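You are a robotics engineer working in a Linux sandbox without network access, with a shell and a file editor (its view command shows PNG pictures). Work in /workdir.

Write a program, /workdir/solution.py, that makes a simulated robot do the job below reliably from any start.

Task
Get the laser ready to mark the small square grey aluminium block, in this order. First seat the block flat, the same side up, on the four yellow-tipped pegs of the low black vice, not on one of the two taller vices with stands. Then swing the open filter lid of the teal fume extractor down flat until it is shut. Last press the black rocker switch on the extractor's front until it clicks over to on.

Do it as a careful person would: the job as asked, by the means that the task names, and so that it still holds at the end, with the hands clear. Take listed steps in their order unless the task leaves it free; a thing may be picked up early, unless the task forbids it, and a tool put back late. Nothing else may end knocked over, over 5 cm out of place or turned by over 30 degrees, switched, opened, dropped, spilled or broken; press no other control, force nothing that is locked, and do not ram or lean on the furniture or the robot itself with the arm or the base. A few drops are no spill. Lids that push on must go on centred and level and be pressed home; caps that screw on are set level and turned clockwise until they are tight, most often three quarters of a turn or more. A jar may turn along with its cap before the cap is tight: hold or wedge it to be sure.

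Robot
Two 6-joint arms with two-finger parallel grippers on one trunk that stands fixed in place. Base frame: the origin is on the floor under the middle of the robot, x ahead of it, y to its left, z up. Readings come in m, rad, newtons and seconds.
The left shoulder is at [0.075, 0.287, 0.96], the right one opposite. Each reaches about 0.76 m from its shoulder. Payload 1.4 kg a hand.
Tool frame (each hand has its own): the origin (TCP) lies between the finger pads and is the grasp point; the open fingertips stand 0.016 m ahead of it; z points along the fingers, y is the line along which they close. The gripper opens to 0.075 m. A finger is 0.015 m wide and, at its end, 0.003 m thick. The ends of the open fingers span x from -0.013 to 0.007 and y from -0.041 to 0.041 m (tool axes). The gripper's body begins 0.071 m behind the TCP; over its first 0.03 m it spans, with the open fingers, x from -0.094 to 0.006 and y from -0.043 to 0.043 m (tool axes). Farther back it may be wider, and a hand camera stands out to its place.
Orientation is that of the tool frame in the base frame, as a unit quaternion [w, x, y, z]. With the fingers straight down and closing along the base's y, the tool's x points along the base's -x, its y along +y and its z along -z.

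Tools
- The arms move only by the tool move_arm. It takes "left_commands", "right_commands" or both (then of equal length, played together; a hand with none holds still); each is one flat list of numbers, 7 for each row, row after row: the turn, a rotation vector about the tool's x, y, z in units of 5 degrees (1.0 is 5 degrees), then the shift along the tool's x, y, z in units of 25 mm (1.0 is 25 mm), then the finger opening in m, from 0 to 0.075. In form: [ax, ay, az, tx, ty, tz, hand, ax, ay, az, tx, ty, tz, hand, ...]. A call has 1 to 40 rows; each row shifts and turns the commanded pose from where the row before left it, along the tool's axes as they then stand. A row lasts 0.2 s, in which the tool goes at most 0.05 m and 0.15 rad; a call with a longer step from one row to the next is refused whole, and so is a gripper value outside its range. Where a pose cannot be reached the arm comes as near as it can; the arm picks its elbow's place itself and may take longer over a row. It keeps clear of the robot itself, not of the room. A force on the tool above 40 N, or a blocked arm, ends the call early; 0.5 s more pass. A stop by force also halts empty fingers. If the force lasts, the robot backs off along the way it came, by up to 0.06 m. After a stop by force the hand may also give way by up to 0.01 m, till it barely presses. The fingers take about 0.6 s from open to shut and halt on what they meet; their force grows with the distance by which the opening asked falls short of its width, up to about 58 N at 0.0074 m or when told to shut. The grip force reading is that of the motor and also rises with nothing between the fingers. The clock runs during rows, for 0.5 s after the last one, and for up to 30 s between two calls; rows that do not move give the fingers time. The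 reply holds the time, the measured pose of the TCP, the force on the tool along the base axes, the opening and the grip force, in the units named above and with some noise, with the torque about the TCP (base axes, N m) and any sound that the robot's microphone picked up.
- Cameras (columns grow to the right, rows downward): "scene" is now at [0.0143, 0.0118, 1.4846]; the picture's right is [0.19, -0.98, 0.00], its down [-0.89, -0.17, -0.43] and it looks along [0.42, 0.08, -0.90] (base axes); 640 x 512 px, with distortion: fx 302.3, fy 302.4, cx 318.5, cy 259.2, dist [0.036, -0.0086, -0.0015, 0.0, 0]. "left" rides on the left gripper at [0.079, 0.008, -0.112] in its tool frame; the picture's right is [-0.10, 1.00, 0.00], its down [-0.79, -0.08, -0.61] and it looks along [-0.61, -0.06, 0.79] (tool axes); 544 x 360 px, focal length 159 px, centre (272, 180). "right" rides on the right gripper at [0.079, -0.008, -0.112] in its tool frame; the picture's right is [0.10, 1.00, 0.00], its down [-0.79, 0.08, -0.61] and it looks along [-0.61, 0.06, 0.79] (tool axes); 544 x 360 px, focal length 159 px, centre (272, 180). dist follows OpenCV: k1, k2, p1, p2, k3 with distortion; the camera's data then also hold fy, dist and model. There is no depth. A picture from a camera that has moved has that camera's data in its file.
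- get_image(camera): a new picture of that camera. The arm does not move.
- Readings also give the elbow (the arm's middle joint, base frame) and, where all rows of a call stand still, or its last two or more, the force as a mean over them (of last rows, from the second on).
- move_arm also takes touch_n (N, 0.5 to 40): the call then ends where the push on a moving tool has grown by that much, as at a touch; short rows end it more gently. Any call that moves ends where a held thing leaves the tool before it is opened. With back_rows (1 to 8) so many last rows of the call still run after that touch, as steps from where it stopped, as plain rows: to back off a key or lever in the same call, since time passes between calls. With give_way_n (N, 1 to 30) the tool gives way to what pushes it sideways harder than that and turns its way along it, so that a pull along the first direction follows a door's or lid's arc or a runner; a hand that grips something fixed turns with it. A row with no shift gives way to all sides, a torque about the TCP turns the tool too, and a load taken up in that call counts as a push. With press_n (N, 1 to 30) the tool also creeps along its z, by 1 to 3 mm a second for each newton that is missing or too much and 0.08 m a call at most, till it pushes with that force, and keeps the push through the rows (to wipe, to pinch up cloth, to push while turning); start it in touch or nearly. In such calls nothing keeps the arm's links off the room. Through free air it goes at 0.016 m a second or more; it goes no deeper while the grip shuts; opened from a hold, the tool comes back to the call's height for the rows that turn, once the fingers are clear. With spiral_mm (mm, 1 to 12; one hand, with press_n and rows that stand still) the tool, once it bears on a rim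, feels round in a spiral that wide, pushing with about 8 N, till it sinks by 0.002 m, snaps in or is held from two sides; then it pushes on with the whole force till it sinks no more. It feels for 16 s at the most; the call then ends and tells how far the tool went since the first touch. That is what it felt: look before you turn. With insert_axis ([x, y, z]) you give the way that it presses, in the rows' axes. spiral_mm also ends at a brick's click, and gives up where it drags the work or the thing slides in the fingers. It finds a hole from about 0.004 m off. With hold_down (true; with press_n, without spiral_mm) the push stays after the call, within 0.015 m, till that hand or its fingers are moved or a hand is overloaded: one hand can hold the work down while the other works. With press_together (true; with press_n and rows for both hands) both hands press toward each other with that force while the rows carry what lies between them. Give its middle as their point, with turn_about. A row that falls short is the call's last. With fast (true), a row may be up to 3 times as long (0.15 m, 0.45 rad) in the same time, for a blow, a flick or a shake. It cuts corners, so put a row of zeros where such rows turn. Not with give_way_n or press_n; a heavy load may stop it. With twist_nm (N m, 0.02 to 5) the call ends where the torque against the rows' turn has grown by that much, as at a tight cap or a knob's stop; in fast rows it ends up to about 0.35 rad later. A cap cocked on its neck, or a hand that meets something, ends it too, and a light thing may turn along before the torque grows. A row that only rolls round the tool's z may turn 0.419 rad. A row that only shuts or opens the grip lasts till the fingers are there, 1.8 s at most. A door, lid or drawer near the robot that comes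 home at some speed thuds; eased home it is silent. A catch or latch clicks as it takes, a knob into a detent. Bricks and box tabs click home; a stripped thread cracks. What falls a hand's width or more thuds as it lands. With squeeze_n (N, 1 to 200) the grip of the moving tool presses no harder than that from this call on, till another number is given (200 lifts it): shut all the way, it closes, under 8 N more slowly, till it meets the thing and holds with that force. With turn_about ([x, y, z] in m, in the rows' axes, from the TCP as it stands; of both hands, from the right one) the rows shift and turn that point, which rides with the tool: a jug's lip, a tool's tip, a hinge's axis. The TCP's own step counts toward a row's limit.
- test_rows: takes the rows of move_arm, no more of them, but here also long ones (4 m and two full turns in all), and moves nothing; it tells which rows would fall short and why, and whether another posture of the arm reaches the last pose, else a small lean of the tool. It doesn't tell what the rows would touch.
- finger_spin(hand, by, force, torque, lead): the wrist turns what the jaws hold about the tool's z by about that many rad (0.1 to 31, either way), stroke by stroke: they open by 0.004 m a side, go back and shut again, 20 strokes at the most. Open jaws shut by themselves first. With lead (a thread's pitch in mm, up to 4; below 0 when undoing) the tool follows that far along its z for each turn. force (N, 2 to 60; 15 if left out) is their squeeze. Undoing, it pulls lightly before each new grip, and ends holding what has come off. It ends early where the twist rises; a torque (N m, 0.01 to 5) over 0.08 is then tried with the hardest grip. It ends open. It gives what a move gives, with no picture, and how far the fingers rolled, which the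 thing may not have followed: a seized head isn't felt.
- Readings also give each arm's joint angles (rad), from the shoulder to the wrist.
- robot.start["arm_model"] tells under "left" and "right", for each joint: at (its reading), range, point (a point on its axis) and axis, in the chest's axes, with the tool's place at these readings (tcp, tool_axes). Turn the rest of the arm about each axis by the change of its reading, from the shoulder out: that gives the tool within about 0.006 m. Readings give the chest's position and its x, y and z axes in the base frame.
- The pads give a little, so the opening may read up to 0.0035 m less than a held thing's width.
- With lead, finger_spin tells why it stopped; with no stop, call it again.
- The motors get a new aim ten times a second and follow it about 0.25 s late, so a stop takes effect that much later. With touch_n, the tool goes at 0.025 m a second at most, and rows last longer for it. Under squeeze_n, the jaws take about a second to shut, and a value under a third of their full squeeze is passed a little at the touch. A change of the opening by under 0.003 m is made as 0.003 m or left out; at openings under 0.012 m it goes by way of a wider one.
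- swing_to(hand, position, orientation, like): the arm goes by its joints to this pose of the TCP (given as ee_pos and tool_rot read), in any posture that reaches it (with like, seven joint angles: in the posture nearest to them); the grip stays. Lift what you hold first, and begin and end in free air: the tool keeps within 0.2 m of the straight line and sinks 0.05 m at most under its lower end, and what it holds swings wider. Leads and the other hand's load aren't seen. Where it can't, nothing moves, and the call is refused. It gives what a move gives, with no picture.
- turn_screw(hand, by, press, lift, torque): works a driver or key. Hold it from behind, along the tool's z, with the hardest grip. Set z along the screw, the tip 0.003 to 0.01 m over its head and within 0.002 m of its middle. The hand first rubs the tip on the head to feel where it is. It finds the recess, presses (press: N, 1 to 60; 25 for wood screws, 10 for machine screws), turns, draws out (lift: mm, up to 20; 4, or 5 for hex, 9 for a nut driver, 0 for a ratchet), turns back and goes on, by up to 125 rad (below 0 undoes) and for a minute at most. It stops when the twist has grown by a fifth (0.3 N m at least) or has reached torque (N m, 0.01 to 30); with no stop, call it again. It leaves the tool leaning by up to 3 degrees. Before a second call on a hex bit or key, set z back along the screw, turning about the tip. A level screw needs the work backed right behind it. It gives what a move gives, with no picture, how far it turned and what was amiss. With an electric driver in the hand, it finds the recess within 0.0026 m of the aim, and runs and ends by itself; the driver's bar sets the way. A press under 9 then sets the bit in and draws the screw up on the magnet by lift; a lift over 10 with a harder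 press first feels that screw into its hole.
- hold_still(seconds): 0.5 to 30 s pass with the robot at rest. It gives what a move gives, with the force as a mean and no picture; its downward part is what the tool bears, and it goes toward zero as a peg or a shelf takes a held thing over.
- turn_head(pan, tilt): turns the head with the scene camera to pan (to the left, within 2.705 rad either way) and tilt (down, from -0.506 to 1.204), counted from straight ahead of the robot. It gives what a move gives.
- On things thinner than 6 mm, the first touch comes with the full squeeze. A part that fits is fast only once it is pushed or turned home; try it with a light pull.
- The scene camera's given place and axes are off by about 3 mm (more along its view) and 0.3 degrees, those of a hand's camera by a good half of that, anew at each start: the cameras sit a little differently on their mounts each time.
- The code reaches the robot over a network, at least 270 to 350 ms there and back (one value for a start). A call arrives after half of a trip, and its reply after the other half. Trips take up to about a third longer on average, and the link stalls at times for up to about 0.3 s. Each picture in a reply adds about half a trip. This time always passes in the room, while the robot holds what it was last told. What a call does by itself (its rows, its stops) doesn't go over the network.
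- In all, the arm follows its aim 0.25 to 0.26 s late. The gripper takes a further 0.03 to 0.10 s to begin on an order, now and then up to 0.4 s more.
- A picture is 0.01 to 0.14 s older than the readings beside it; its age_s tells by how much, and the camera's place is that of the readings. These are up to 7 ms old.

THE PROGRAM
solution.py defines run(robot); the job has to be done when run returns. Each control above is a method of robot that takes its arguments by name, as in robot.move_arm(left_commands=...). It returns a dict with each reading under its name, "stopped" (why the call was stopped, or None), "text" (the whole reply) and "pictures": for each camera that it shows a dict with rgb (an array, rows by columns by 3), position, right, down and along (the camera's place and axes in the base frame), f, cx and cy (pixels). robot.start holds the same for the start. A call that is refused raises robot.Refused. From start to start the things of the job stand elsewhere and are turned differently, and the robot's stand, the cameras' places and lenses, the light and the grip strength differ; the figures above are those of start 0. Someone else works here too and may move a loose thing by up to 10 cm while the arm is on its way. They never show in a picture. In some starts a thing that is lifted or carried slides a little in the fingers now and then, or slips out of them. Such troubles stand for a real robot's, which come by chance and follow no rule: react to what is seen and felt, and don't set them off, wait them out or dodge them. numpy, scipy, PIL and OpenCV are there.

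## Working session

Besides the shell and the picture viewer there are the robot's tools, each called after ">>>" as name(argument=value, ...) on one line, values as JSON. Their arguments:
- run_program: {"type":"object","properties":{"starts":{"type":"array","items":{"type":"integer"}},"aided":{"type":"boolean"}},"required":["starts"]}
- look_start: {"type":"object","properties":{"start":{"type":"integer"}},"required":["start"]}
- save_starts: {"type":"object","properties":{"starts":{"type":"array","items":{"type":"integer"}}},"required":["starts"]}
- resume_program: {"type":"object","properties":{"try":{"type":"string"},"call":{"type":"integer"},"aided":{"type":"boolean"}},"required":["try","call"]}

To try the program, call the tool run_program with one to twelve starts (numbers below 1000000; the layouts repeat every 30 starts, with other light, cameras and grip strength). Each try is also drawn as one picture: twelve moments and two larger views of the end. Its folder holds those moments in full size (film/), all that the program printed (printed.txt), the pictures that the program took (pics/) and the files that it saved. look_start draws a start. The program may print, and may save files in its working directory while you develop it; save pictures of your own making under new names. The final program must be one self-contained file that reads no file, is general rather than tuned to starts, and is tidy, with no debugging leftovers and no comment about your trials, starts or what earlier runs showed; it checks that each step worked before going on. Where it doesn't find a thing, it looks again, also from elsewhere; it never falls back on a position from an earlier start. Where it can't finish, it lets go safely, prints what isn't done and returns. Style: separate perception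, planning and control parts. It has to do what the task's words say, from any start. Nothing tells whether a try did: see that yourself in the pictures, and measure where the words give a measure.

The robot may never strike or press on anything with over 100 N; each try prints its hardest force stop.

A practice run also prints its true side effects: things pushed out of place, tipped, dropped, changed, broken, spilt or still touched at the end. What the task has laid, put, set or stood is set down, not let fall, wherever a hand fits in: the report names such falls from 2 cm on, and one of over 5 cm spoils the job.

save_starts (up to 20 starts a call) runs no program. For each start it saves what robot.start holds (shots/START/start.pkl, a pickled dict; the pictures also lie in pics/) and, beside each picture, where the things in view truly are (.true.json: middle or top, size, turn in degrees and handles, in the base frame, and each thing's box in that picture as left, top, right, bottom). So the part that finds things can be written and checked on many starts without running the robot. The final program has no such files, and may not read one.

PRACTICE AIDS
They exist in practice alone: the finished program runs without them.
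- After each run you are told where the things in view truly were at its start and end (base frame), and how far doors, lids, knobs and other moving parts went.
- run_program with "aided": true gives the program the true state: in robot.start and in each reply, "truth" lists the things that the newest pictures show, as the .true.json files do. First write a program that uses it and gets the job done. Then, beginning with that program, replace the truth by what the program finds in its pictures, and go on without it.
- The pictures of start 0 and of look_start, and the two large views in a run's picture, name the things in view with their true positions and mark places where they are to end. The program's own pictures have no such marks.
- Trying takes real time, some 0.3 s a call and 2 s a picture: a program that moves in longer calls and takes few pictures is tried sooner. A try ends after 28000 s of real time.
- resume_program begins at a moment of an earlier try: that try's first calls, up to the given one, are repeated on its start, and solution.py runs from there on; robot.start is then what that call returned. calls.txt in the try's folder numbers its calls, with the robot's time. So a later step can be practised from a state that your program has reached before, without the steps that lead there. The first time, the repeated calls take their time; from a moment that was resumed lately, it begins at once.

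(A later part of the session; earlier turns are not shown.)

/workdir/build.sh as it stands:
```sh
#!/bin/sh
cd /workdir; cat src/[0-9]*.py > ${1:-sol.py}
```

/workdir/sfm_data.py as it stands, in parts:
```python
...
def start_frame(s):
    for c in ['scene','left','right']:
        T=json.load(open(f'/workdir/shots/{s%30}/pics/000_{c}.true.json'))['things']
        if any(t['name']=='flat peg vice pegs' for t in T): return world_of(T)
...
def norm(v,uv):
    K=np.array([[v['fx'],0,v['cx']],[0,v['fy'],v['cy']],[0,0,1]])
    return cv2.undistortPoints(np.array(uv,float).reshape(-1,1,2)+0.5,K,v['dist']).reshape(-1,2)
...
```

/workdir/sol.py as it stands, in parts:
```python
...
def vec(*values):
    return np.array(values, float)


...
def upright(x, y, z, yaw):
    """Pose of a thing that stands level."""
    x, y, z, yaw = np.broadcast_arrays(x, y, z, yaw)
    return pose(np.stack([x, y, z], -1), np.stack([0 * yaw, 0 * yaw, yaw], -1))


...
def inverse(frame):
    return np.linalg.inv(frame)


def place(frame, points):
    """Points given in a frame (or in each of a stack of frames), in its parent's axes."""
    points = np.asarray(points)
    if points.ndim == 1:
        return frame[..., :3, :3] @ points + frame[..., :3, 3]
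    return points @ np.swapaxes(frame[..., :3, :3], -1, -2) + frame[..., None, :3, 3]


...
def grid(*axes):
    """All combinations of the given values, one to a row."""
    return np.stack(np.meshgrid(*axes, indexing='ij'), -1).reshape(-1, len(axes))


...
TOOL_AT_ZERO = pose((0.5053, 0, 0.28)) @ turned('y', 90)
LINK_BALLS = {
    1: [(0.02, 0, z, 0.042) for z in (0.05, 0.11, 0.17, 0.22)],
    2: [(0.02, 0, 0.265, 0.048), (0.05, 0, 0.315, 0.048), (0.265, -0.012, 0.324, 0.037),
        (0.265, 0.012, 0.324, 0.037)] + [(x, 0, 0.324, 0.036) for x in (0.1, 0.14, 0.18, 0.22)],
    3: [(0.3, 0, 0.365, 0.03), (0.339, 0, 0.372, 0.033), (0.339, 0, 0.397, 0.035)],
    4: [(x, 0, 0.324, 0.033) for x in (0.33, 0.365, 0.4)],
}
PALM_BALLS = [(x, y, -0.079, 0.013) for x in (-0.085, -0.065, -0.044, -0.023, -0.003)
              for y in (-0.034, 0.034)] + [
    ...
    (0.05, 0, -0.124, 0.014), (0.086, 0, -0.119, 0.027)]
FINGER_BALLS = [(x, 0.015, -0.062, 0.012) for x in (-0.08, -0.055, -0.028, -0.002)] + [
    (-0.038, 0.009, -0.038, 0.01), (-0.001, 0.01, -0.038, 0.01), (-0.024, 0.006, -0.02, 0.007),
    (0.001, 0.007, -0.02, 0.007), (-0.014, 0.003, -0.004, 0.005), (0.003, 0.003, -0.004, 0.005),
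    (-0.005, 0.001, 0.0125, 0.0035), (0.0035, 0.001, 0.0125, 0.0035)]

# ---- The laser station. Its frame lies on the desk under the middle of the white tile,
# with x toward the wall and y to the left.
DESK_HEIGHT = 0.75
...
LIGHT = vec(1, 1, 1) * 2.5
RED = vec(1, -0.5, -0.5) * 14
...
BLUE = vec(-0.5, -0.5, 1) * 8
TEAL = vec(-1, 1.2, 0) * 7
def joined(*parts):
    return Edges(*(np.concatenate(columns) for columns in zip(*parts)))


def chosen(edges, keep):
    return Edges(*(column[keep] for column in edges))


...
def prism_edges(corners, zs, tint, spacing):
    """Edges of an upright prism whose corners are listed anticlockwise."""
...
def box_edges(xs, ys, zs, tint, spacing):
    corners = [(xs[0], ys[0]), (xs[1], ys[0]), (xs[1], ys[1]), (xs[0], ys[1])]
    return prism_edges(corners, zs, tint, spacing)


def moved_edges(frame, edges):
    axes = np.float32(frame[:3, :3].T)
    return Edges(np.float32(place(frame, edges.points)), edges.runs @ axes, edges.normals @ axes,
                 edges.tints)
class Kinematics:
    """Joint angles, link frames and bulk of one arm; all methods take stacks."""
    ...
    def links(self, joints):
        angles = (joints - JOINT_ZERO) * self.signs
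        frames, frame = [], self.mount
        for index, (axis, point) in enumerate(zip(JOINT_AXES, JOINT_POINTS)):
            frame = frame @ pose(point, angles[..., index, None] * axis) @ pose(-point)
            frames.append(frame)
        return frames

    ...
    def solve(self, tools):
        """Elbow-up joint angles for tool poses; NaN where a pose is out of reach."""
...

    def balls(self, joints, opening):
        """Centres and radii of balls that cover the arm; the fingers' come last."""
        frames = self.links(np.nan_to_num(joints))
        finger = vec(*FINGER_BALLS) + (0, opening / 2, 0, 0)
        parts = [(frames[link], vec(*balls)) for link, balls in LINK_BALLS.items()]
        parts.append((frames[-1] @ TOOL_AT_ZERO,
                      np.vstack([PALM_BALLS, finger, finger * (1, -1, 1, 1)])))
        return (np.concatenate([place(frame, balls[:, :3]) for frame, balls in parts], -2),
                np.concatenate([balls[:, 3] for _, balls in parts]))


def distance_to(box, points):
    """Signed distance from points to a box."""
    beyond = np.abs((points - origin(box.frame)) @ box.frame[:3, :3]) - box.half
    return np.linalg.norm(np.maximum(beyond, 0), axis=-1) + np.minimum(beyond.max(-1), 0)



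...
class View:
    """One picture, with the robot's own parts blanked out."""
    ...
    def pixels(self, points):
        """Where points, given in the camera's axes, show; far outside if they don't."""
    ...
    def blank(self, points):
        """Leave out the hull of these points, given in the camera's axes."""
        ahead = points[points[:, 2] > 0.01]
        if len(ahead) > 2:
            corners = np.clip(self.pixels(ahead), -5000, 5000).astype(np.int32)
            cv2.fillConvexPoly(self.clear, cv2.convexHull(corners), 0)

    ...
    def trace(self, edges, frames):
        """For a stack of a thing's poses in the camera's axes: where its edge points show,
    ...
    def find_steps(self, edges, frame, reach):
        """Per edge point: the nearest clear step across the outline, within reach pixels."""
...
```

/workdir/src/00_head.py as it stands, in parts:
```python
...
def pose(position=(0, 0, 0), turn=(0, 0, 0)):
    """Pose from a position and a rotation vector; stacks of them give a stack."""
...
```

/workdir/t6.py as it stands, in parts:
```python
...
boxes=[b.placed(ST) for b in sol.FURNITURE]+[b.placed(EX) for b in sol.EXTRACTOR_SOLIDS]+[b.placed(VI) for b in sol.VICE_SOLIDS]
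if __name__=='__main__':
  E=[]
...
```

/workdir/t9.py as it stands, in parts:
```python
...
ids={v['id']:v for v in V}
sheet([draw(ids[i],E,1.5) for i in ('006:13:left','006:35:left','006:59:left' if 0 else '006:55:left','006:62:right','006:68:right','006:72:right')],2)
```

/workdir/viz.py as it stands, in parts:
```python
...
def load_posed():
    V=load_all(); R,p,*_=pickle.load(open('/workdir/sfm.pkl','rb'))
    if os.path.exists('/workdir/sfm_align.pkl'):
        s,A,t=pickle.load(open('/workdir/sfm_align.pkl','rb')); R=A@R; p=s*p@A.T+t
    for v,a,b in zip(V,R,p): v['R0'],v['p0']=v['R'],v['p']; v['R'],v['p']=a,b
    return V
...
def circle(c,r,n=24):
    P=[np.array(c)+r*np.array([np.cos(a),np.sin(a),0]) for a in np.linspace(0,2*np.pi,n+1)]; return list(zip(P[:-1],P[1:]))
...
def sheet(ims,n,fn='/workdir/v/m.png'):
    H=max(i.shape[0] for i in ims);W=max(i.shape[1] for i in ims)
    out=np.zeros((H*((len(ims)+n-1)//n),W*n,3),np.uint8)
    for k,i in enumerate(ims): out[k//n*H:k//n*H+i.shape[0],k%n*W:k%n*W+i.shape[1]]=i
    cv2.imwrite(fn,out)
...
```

View /workdir/v/m.png

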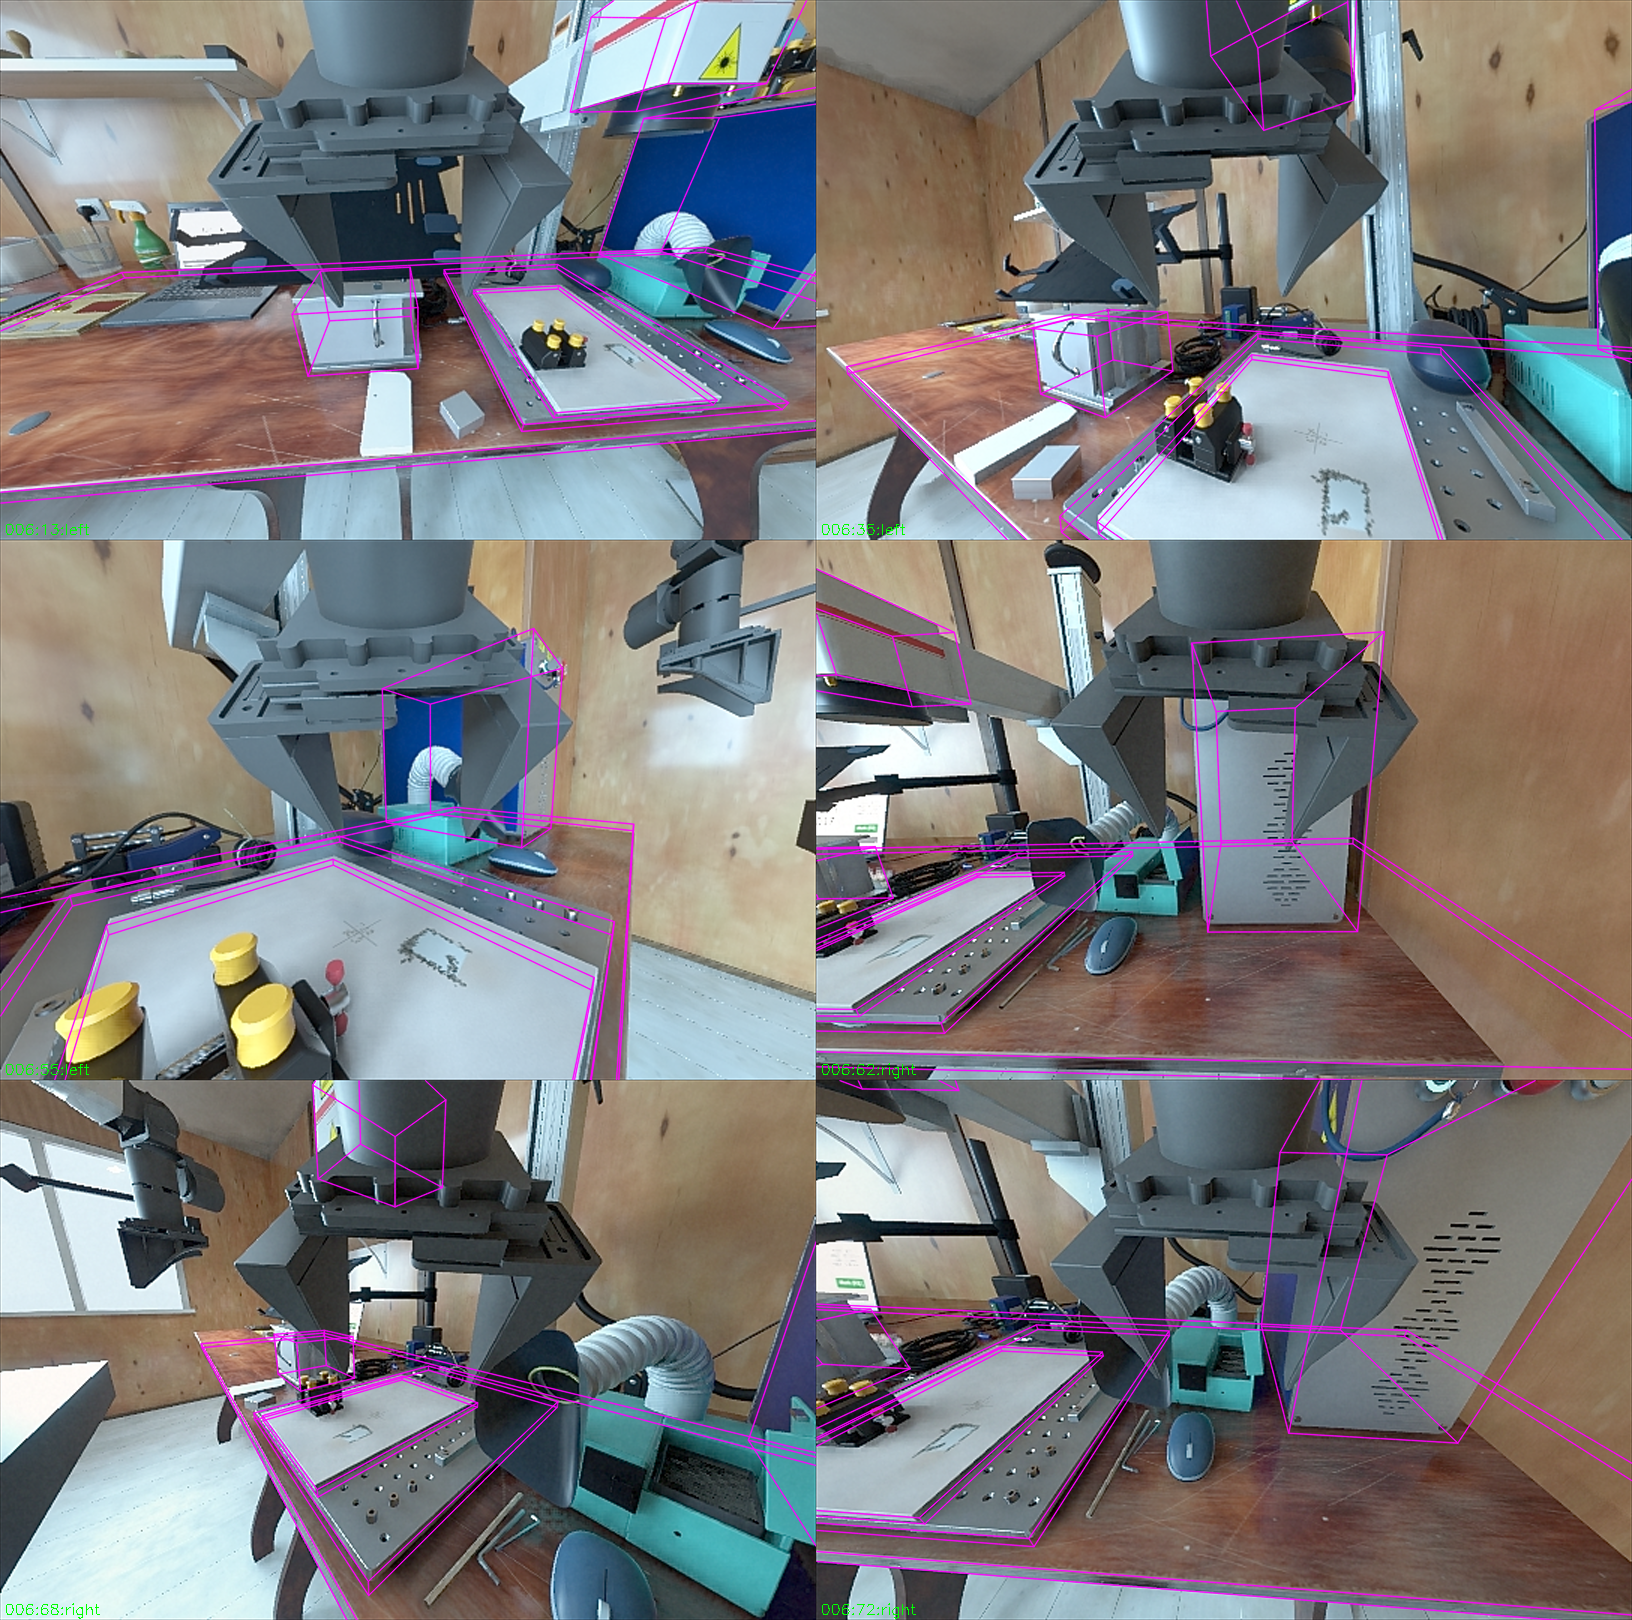

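```bash
cd /workdir && python - <<'E'
s=open('src/15_kin.py').read()
old=s[s.index('    def balls(self'):s.index('def distance_to')]
new='''    def parts(self, joints, opening):
        """Centres and radii of the balls that cover each rigid part of the arm."""
        frames = self.links(np.nan_to_num(joints))
        tool = frames[-1] @ TOOL_AT_ZERO
        finger = vec(*FINGER_BALLS) + (0, opening / 2, 0, 0)
        parts = [(frames[link], vec(*balls)) for link, balls in LINK_BALLS.items()]
        parts += [(tool, balls) for balls in (vec(*CAMERA_BALLS), vec(*PALM_BALLS),
                                              finger, finger * (1, -1, 1, 1))]
        return {name: (place(frame, balls[:, :3]), balls[:, 3])
                for name, (frame, balls) in zip(PART_NAMES, parts)}


'''
s=s.replace(old,new); open('src/15_kin.py','w').write(s)
s=open('src/10_shapes.py').read()
old=s[s.index('PALM_BALLS ='):s.index('FINGER_BALLS =')]
new='''CAMERA_BALLS = [(0.02, 0, -0.125, 0.012), (0.05, 0, -0.124, 0.014), (0.086, 0, -0.119, 0.027)]
PALM_BALLS = [(x, y, -0.079, 0.013) for x in (-0.085, -0.065, -0.044, -0.023, -0.003)
              for y in (-0.034, 0.034)] + [(-0.085, 0, -0.079, 0.013), (-0.003, 0, -0.079, 0.013)]
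'''
s=s.replace(old,new)
s=s.replace('''
# ---- The laser station.''','''PART_NAMES = ('upper arm', 'forearm', 'wrist', 'motor', 'camera', 'palm', 'finger', 'thumb')

# ---- The laser station.''')
open('src/10_shapes.py','w').write(s)
E
./build.sh
cat > dv.py <<'E'
from viz import *
import sol
from sol import *
START=pickle.load(open('/workdir/shots/0/start.pkl','rb'))
KIN={h:Kinematics(h,START) for h in('left','right')}
DIRS=grid(*[(-1,0,1)]*3); DIRS=DIRS[DIRS.any(1)]; DIRS=DIRS/np.linalg.norm(DIRS,axis=1,keepdims=True)
def T(R,p):
    M=np.eye(4); M[:3,:3]=R; M[:3,3]=p; return M
def mkview(v):
    """View with given (erroneous) pose in base frame; .true = SfM pose in base; .world = W->base"""
    W=T(v['W'],v['t']); G=W@T(v.get('R0',v['R']),v.get('p0',v['p']))
    pic=dict(rgb=v['rgb'],position=G[:3,3],right=G[:3,0],down=G[:3,1],along=G[:3,2],f=v['fx'],fy=v['fy'],cx=v['cx'],cy=v['cy'],dist=v['dist'])
    w=View(pic); w.world=W; w.true=W@T(v['R'],v['p']); w.id=v['id']; w.cam=v['cam']; w.v=v
    w.q={h:np.delete(v['q'][h],2) for h in KIN}
    for h in KIN:
        for n,(c,r) in KIN[h].parts(w.q[h],v['op'][h]).items():
            own=h==v['cam']
            if own and n=='camera': continue
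            w.blank(place(inverse(w.frame),(c[:,None]+DIRS*(r[:,None,None]+(0.001 if own else 0.01))).reshape(-1,3)))
    return w
S_W=upright(0.492,0.156,0.75,0); E_W=upright(0.529,-0.163,0.75,np.radians(-5)); V_W=upright(0.42,0.224,0.838,0)
def overlay(w,items,s=2,crop=None,reach=3,gamma=0.75):
    """items: (edges, frame in camera axes)"""
    im=np.clip(w.rgb*0.8,0,1)**gamma*255; im=im*np.where(w.clear[...,None]>0,1,0.6); im=cv2.resize(im[...,::-1].astype(np.uint8),None,fx=s,fy=s,interpolation=cv2.INTER_CUBIC)
    for it in items:
        e,F=it[:2]
        px,out,wt=(a[0] for a in w.trace(e,F[None])); f,_,wt2,st=w.find_steps(e,F,reach)
        for p,a,b,g in zip(px,wt,st,f):
            if a>0: cv2.circle(im,tuple((((p+0.5)*s-0.5)*16).astype(int)),20,(255,0,255) if b>0.3 else (0,0,255),-1,cv2.LINE_AA,4)
    if crop is not None:
        c,sz=crop; c=(np.array(c)*s).astype(int); im=cv2.getRectSubPix(im,(int(sz[0]*s),int(sz[1]*s)),tuple(map(float,c)))
    if getattr(w,'cam','scene')!='scene': im=im[::-1,::-1].copy()
    cv2.putText(im,getattr(w,'id',''),(4,14),0,0.5,(0,255,0)); return im
E
cat > t10.py <<'E'
from dv import *
from scipy.optimize import least_squares
V=[mkview(v) for v in load_posed() if v['id'][:3] in('005','006')]
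def fitbox(name,frame,xs,ys,zs,tint,sp,free,keep=None,yaw=0,cams=None,skip=()):
    x0=np.r_[xs,ys,zs,yaw].astype(float); ref=x0.copy(); idx=[['x0','x1','y0','y1','z0','z1','yaw'].index(k) for k in free.split()]
    base=box_edges(xs,ys,zs,tint,sp)
    if keep: base=chosen(base,keep(base))
    def model(x):
        lo,hi=ref[0:6:2],ref[1:6:2]; P=(base.points-lo)/(hi-lo)*(x[1:6:2]-x[0:6:2])+x[0:6:2]
        return moved_edges(upright(0,0,0,x[6]),base._replace(points=P))
    x=x0.copy()
    for reach in (6,4,3,2,2):
        obs=[]
        for w in V:
            if (cams and w.cam not in cams) or w.id in skip: continue
            F=inverse(w.true)@w.world@frame
            f,o,wt,st=w.find_steps(model(x),F,reach); obs.append((w,F,f,o,wt,st))
        def res(z):
            y=x.copy(); y[idx]=z; e=model(y)
            return np.concatenate([np.sum((w.pixels(place(F,e.points.astype(float)))-f)*o,1)[wt*st>0]*np.sqrt(wt*st)[wt*st>0] for w,F,f,o,wt,st in obs])
        r=least_squares(res,x[idx],loss='cauchy',f_scale=reach/4,diff_step=None,x_scale=0.001,jac=lambda z:np.stack([(res(z+d)-res(z-d))/4e-4 for d in np.eye(len(idx))*2e-4],1)); x[idx]=r.x
    print(name,(x[:6]*1000).round(1),'yaw',np.degrees(x[6]).round(2),'medres',np.median(np.abs(r.fun)).round(2),'support',(sum((o[4]*o[5]).sum() for o in obs)/sum(o[4].sum() for o in obs)).round(2))
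    return model(x)
if __name__=='__main__':
    M=[]
    M+=[fitbox('tile',S_W,(-.154,.154),(-.103,.1055),(.025,.034),LIGHT,0.008,'x0 x1 y0 y1 z0 z1 yaw')]
    M+=[fitbox('plate',S_W,(-.159,.3),(-.202,.146),(.015,.025),-RED,0.008,'x0 y0 y1 z0 z1 yaw',lambda e:e.points[:,0]<0.05)]
    M+=[fitbox('desk',S_W,(-.169,.45),(-.7,.6),(-.02,0),RED,0.02,'x0 z0 z1 yaw',lambda e:(e.points[:,0]<-0.168)&(abs(e.runs[:,1])>0.001))]
    M+=[fitbox('cfront',S_W,(0,.004),(-.675,-.455),(0.005,.42),-RED,0.015,'x0 y0 z0 yaw',lambda e:(e.points[:,1]<-0.46)&(e.points[:,2]<0.41))]
    M+=[fitbox('cside',S_W,(0.012,.43),(-.457,-.455),(0.005,.42),BLUE,0.015,'x0 x1 y1 z0 z1 yaw')]
    M+=[fitbox('lhead',S_W,(-.074,.06),(-.077,.025),(.377,.48),LIGHT,0.01,'x0 y0 y1 z0 z1',lambda e:e.points[:,0]<0.03)]
    M+=[fitbox('panel',E_W,(-.0015,0),(-.0108,.0306),(.0365,.081),-TEAL,0.003,'x0 y0 y1 z0 z1',cams=['right'])]
    M+=[fitbox('body',E_W,(0,.194),(-.0785,.08),(.007,.085),TEAL,0.005,'x0 y0 y1 z0 z1 x1 yaw',lambda e:~((e.points[:,1]<-.011)&(e.points[:,0]<0.11)&(e.points[:,2]>0.062)))]
    M+=[fitbox('wall',E_W,(0,.003),(-.0785,-.011),(.007,.062),TEAL,0.003,'z1 y0 z0',lambda e:e.points[:,1]<-0.012,cams=['right'])]
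    pickle.dump(M,open('M.pkl','wb'))
    ids={w.id:w for w in V}
    sheet([overlay(ids[i],[(m,inverse(ids[i].true)@ids[i].world@(S_W if k<6 else E_W)) for k,m in enumerate(M)],1.5) for i in ('006:13:left','006:35:left','006:62:right','006:80:right','006:94:right','006:4:scene')],2)
E
time python t10.py
```

```text
tile [-155.6  148.1 -105.7  102.7   33.3   41.1] yaw 0.03 medres 0.21 support 0.76
plate [-157.6  300.  -203.2  147.7   21.6   31.1] yaw -0.04 medres 0.27 support 0.78
desk [-168.7  450.  -700.   600.    -9.7   23.9] yaw 0.4 medres 0.73 support 0.62
cfront [  -5.9    4.  -665.7 -455.    18.1  420. ] yaw 0.28 medres 0.17 support 0.97
cside [  13.7  427.  -457.  -445.5   35.2  415.3] yaw 0.06 medres 0.34 support 0.51
lhead [-72.5  60.  -74.7  25.8 375.2 482.6] yaw 0.0 medres 0.19 support 0.8
panel [-5.2  0.  -9.5 31.7 42.3 84.5] yaw 0.0 medres 0.31 support 0.82
body [ -2.6 186.  -78.1  79.8  13.   90. ] yaw 0.28 medres 0.21 support 0.61
wall [  0.    3.  -78.7 -11.    8.9  64.5] yaw 0.0 medres 0.3 support 0.85
real	0m16.461s
user	0m23.481s
sys	0m0.878s
```

View /workdir/v/m.png

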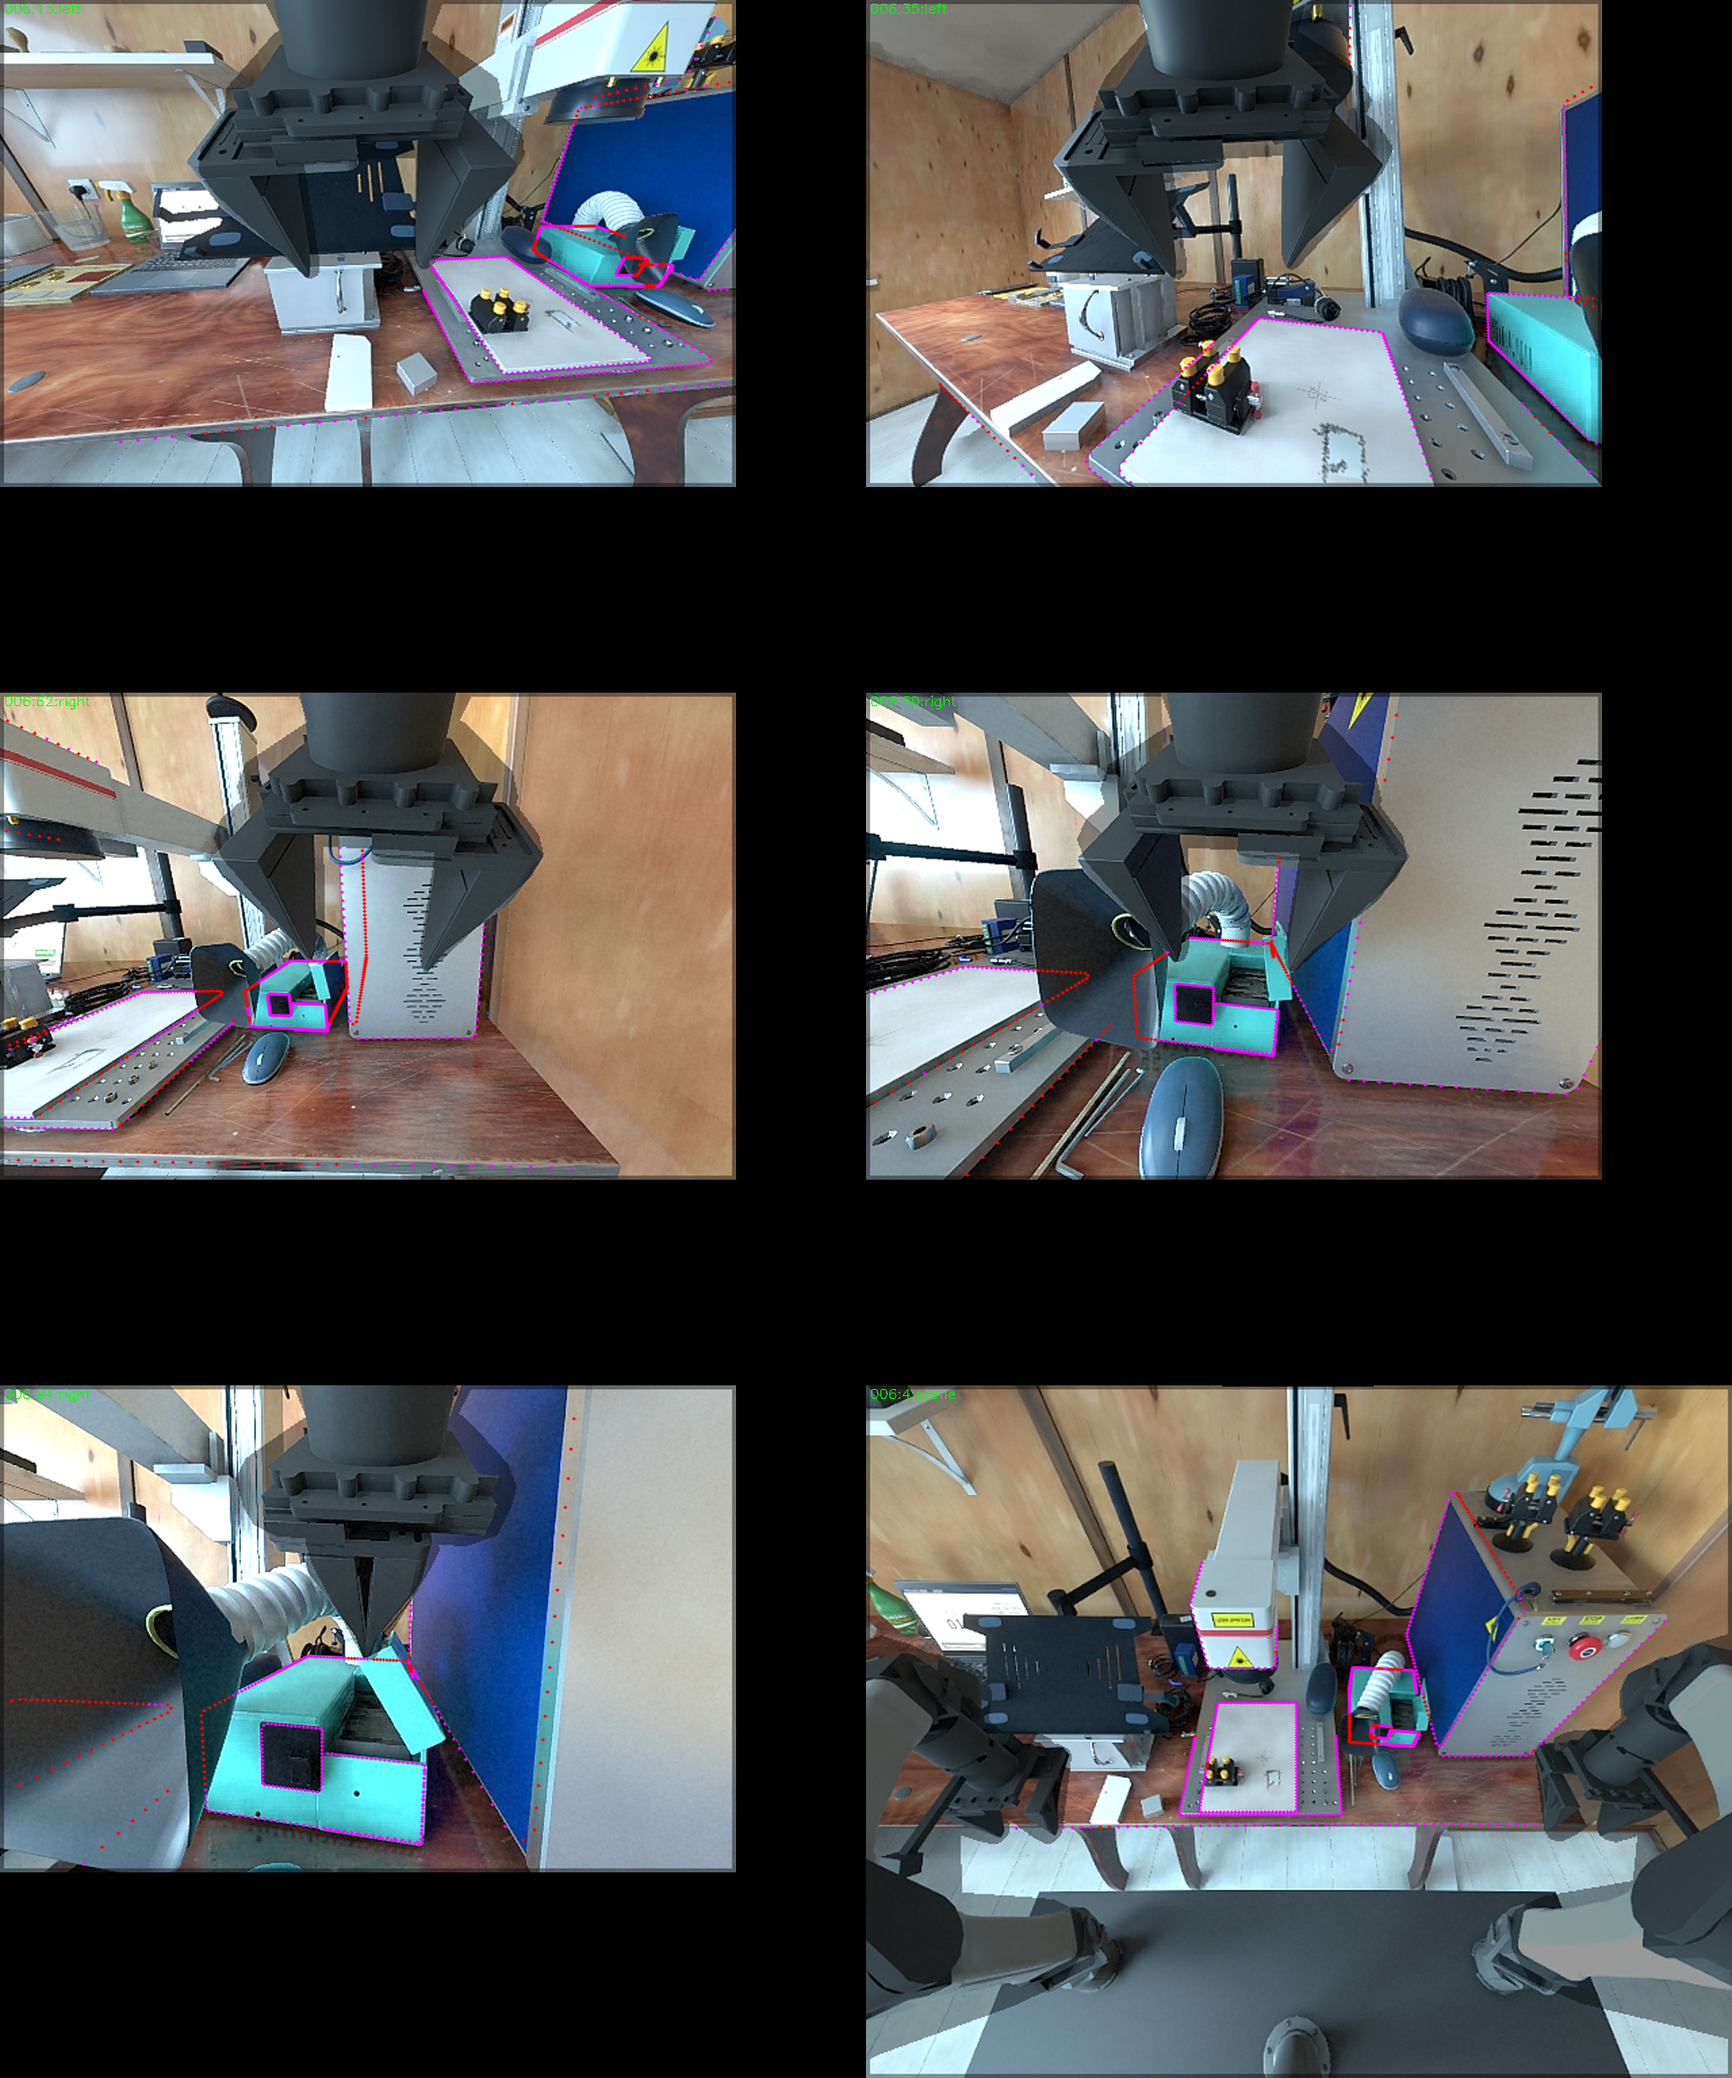

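```bash
cd /workdir && cat > t11.py <<'E'
from dv import *
from scipy.optimize import least_squares
if os.path.exists('sfm_align.pkl'): os.remove('sfm_align.pkl')
V=[mkview(v) for v in load_posed() if v['id'][:3] in('005','006')]
def truthW(s,name):
    for c in ('scene','left','right'):
        for t in json.load(open(f'shots/{s}/pics/000_{c}.true.json'))['things']:
            if t['name']==name:
                W,tt=start_frame(s); return inverse(T(W,tt))@upright(*t['centre'],np.radians(t['yaw']))
B={s:truthW(s,'aluminium block') for s in(0,15)}
tile=box_edges((-.154,.154),(-.1055,.1055),(.025,.034),LIGHT,0.008)
blk=box_edges((-.02,.02),(-.02,.02),(-.01,.01),-RED,0.003)
ring=lambda r,n=12:[(r*np.cos(a),r*np.sin(a)) for a in np.arange(n)*2*np.pi/n]
def pegs(r,h,z,off=0.016):
    p=prism_edges(ring(0.0068),(-0.014,0),YELLOW,0.0035); p=p._replace(points=p.points*[r/0.0068,r/0.0068,h/0.014]+[0,0,z])
    return joined(*[moved_edges(pose((x*off,y*off,0)),p) for x in(-1,1) for y in(-1,1)])
C=np.array([0.45,0.15,0.78])
def cam(w,x):
    A=rv(x[1:4]*3); s=1+x[0]*3; P=inverse(w.world)@w.true
    return T(A@P[:3,:3],s*A@(P[:3,3]-C)+C+x[4:7])
def items(w,x):
    Ci=inverse(cam(w,x)); it=[(tile,Ci@S_W),(pegs(x[7],x[8],x[9]),Ci@V_W)]
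    if w.id[:3]=='006' or int(w.id.split(':')[1])<15: it.append((blk,Ci@B[w.v['start']]))
    return it
x=np.r_[0.01/3,0,0,0,0,0,-0.006,0.0068,0.014,-0.003]
for reach in (8,6,4,3,2,2):
    obs=[[w.find_steps(e,F,reach) for e,F in items(w,x)] for w in V]
    def res(y):
        return np.concatenate([(np.sum((w.pixels(place(F,e.points.astype(float)))-f)*o,1)*np.sqrt(wt*st))[wt*st>0] for w,ob in zip(V,obs) for (e,F),(f,o,wt,st) in zip(items(w,y),ob)])
    for k in range(3):
        r=res(x); J=np.stack([(res(x+d)-r)/2e-4 for d in np.eye(len(x))*2e-4],1); wt=1/(1+(r/(reach/4))**2)
        x=x-np.linalg.solve(J.T@(J*wt[:,None]),J.T@(r*wt))
    print('scale',1+3*x[0],'rot',np.degrees(3*x[1:4]),'t',x[4:7]*1000,'peg r,h,z',x[7:]*1000,np.median(abs(r)))
A=rv(x[1:4]*3); s=1+x[0]*3
pickle.dump((s,A,C+x[4:7]-s*A@C),open('sfm_align.pkl','wb'))
ids={w.id:w for w in V}
def cr(w,P,sz): return (w.pixels(place(inverse(cam(w,x)),P)),sz)
sheet([overlay(ids[i],items(ids[i],x),4,cr(ids[i],np.array([.42,.224,.825]),(130,100))) for i in('006:25:left','006:43:left','006:47:left')]+[overlay(ids[i],items(ids[i],x),4,cr(ids[i],B[15][:3,3],(130,100))) for i in('006:15:left','006:23:left','006:27:left')],3)
E
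time python t11.py && python t10.py >/tmp/o.txt; cat /tmp/o.txt; python t11.py | tail -1
```

```text
scale 1.0175040592043698 rot [ 0.0131  0.0194 -0.0788] t [ 3.6211  1.2124 -7.9443] peg r,h,z [ 6.5956 11.4421 -1.2186] 0.3811655155342004
scale 1.0167255361946637 rot [-0.0664  0.0626 -0.1155] t [ 3.5713  1.3968 -7.852 ] peg r,h,z [ 6.7703 11.7066 -0.8945] 0.3726744061276251
scale 1.0148713745994606 rot [-0.0936  0.0391 -0.1213] t [ 3.2914  1.5803 -7.5462] peg r,h,z [ 6.7884 11.8181 -0.8778] 0.334174340612055
scale 1.013800410071632 rot [-0.0999  0.0223 -0.1217] t [ 3.1127  1.6774 -7.369 ] peg r,h,z [ 6.7721 11.8914 -0.8542] 0.30808207270119414
scale 1.0130098812523232 rot [-0.0863 -0.0041 -0.1147] t [ 2.9677  1.7285 -7.2299] peg r,h,z [ 6.72   12.0327 -0.7875] 0.27520823435239883
scale 1.0128405742773285 rot [-0.0765 -0.0135 -0.1099] t [ 2.9175  1.7298 -7.1997] peg r,h,z [ 6.6694 12.1289 -0.7373] 0.2685878013590369
tile [-159.   153.6 -105.5  105.9   33.8   34. ] yaw 0.0 medres 0.22 support 0.79
plate [-156.1  300.  -204.2  151.2   14.2   24. ] yaw -0.14 medres 0.27 support 0.78
desk [-169.9  450.  -700.   600.    -0.2   -0.2] yaw -0.19 medres 0.47 support 0.83
cfront [  -2.3    4.  -672.2 -455.    11.6  420. ] yaw 0.14 medres 0.17 support 0.96
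cside [  16.   435.7 -457.  -449.6   28.6  414. ] yaw -0.01 medres 0.37 support 0.56
lhead [-70.1  60.  -73.4  28.5 372.5 481.2] yaw 0.0 medres 0.21 support 0.8
panel [ -1.8   0.  -12.4  30.   35.7  80.5] yaw 0.0 medres 0.31 support 0.83
body [  0.8 191.9 -81.3  78.6   6.   84.1] yaw 0.18 medres 0.21 support 0.62
wall [  0.    3.  -81.4 -11.    5.3  60.2] yaw 0.0 medres 0.27 support 0.92
scale 1.0128405742773285 rot [-0.0765 -0.0135 -0.1099] t [ 2.9175  1.7298 -7.1997] peg r,h,z [ 6.6694 12.1289 -0.7373] 0.2685878013590369
real	0m44.142s
user	0m43.131s
sys	0m0.761s
```

View /workdir/v/m.png

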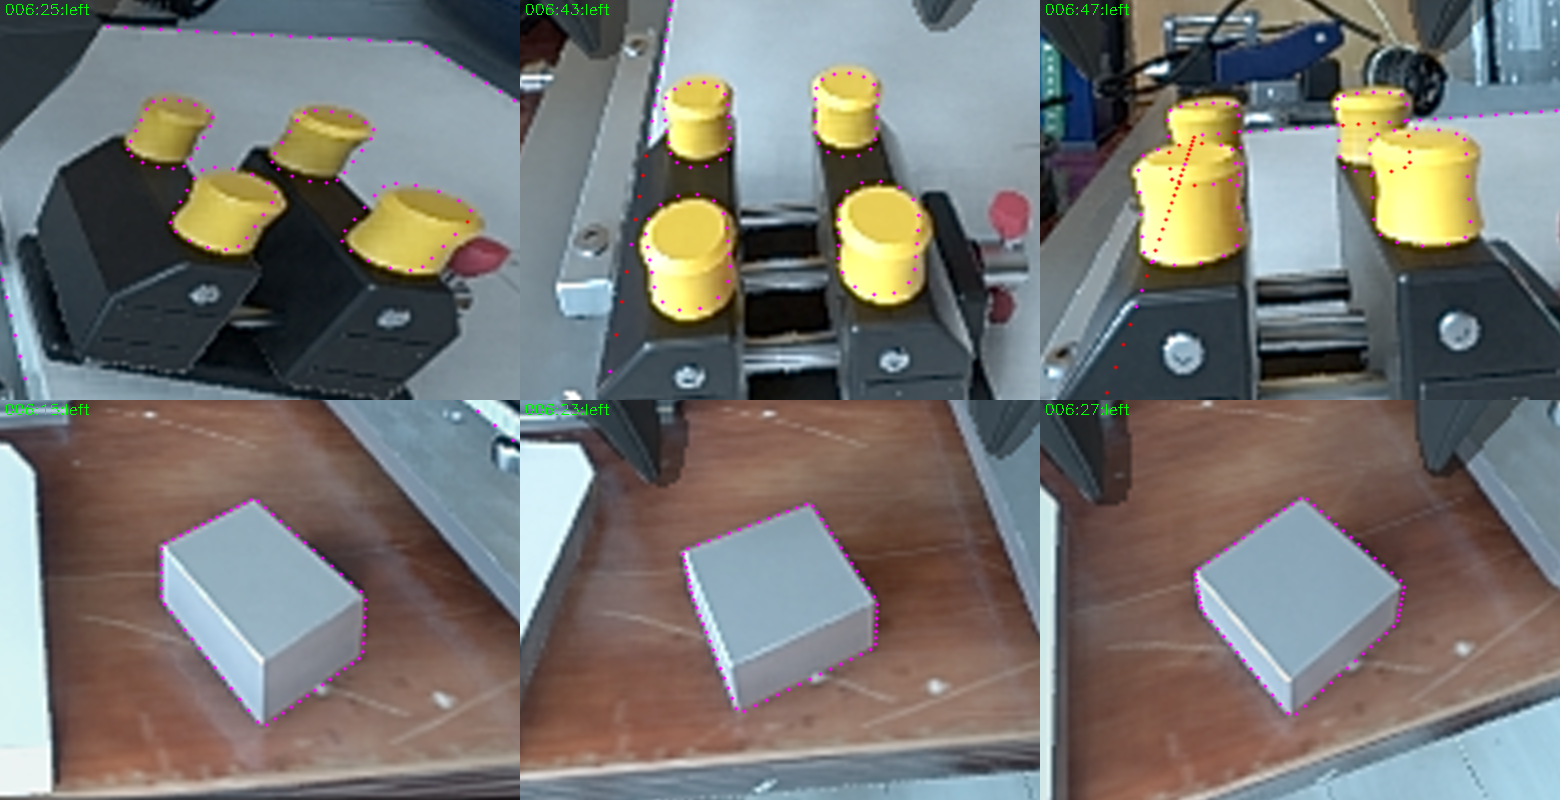

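```bash
cd /workdir && cat > t12.py <<'E'
from t10 import *
TF=S_W@TRAY_FRAME
m=fitbox('tray',TF,(0,.25),(.17,.56),(-.002,.004),-LIGHT,0.01,'x0 x1 y0 y1 z0 yaw',cams=['scene','left'])
m2=fitbox('locker',S_W,(-.04,.11),(.26,.44),(0.0,.12),-RED,0.01,'x0 y0 y1 z0 yaw',lambda e:(e.points[:,2]<0.1)&(e.points[:,0]<0),cams=['scene','left'])
m3=fitbox('vice',V_W,(-.028,.028),(-.03,.036),(-.054,-.03),-LIGHT,0.004,'x0 x1 y0 y1 z0',lambda e:e.points[:,2]<-0.031,cams=['left'])
ids={w.id:w for w in V}
sheet([overlay(ids[i],[(e,inverse(ids[i].true)@ids[i].world@F) for e,F in((m,TF),(m2,S_W),(m3,V_W))],1.2) for i in ('006:4:scene','006:15:left','006:29:left','006:43:left')],2)
E
python t12.py
```

```text
tray [ -2.3 238.1 175.3 558.2  -3.5   4. ] yaw 0.11 medres 0.29 support 0.43
locker [-33.  110.  262.6 438.6   0.1 120. ] yaw 0.46 medres 0.29 support 0.89
vice [-23.1  21.5 -37.7  36.2 -53.  -30. ] yaw 0.0 medres 0.25 support 0.87
```

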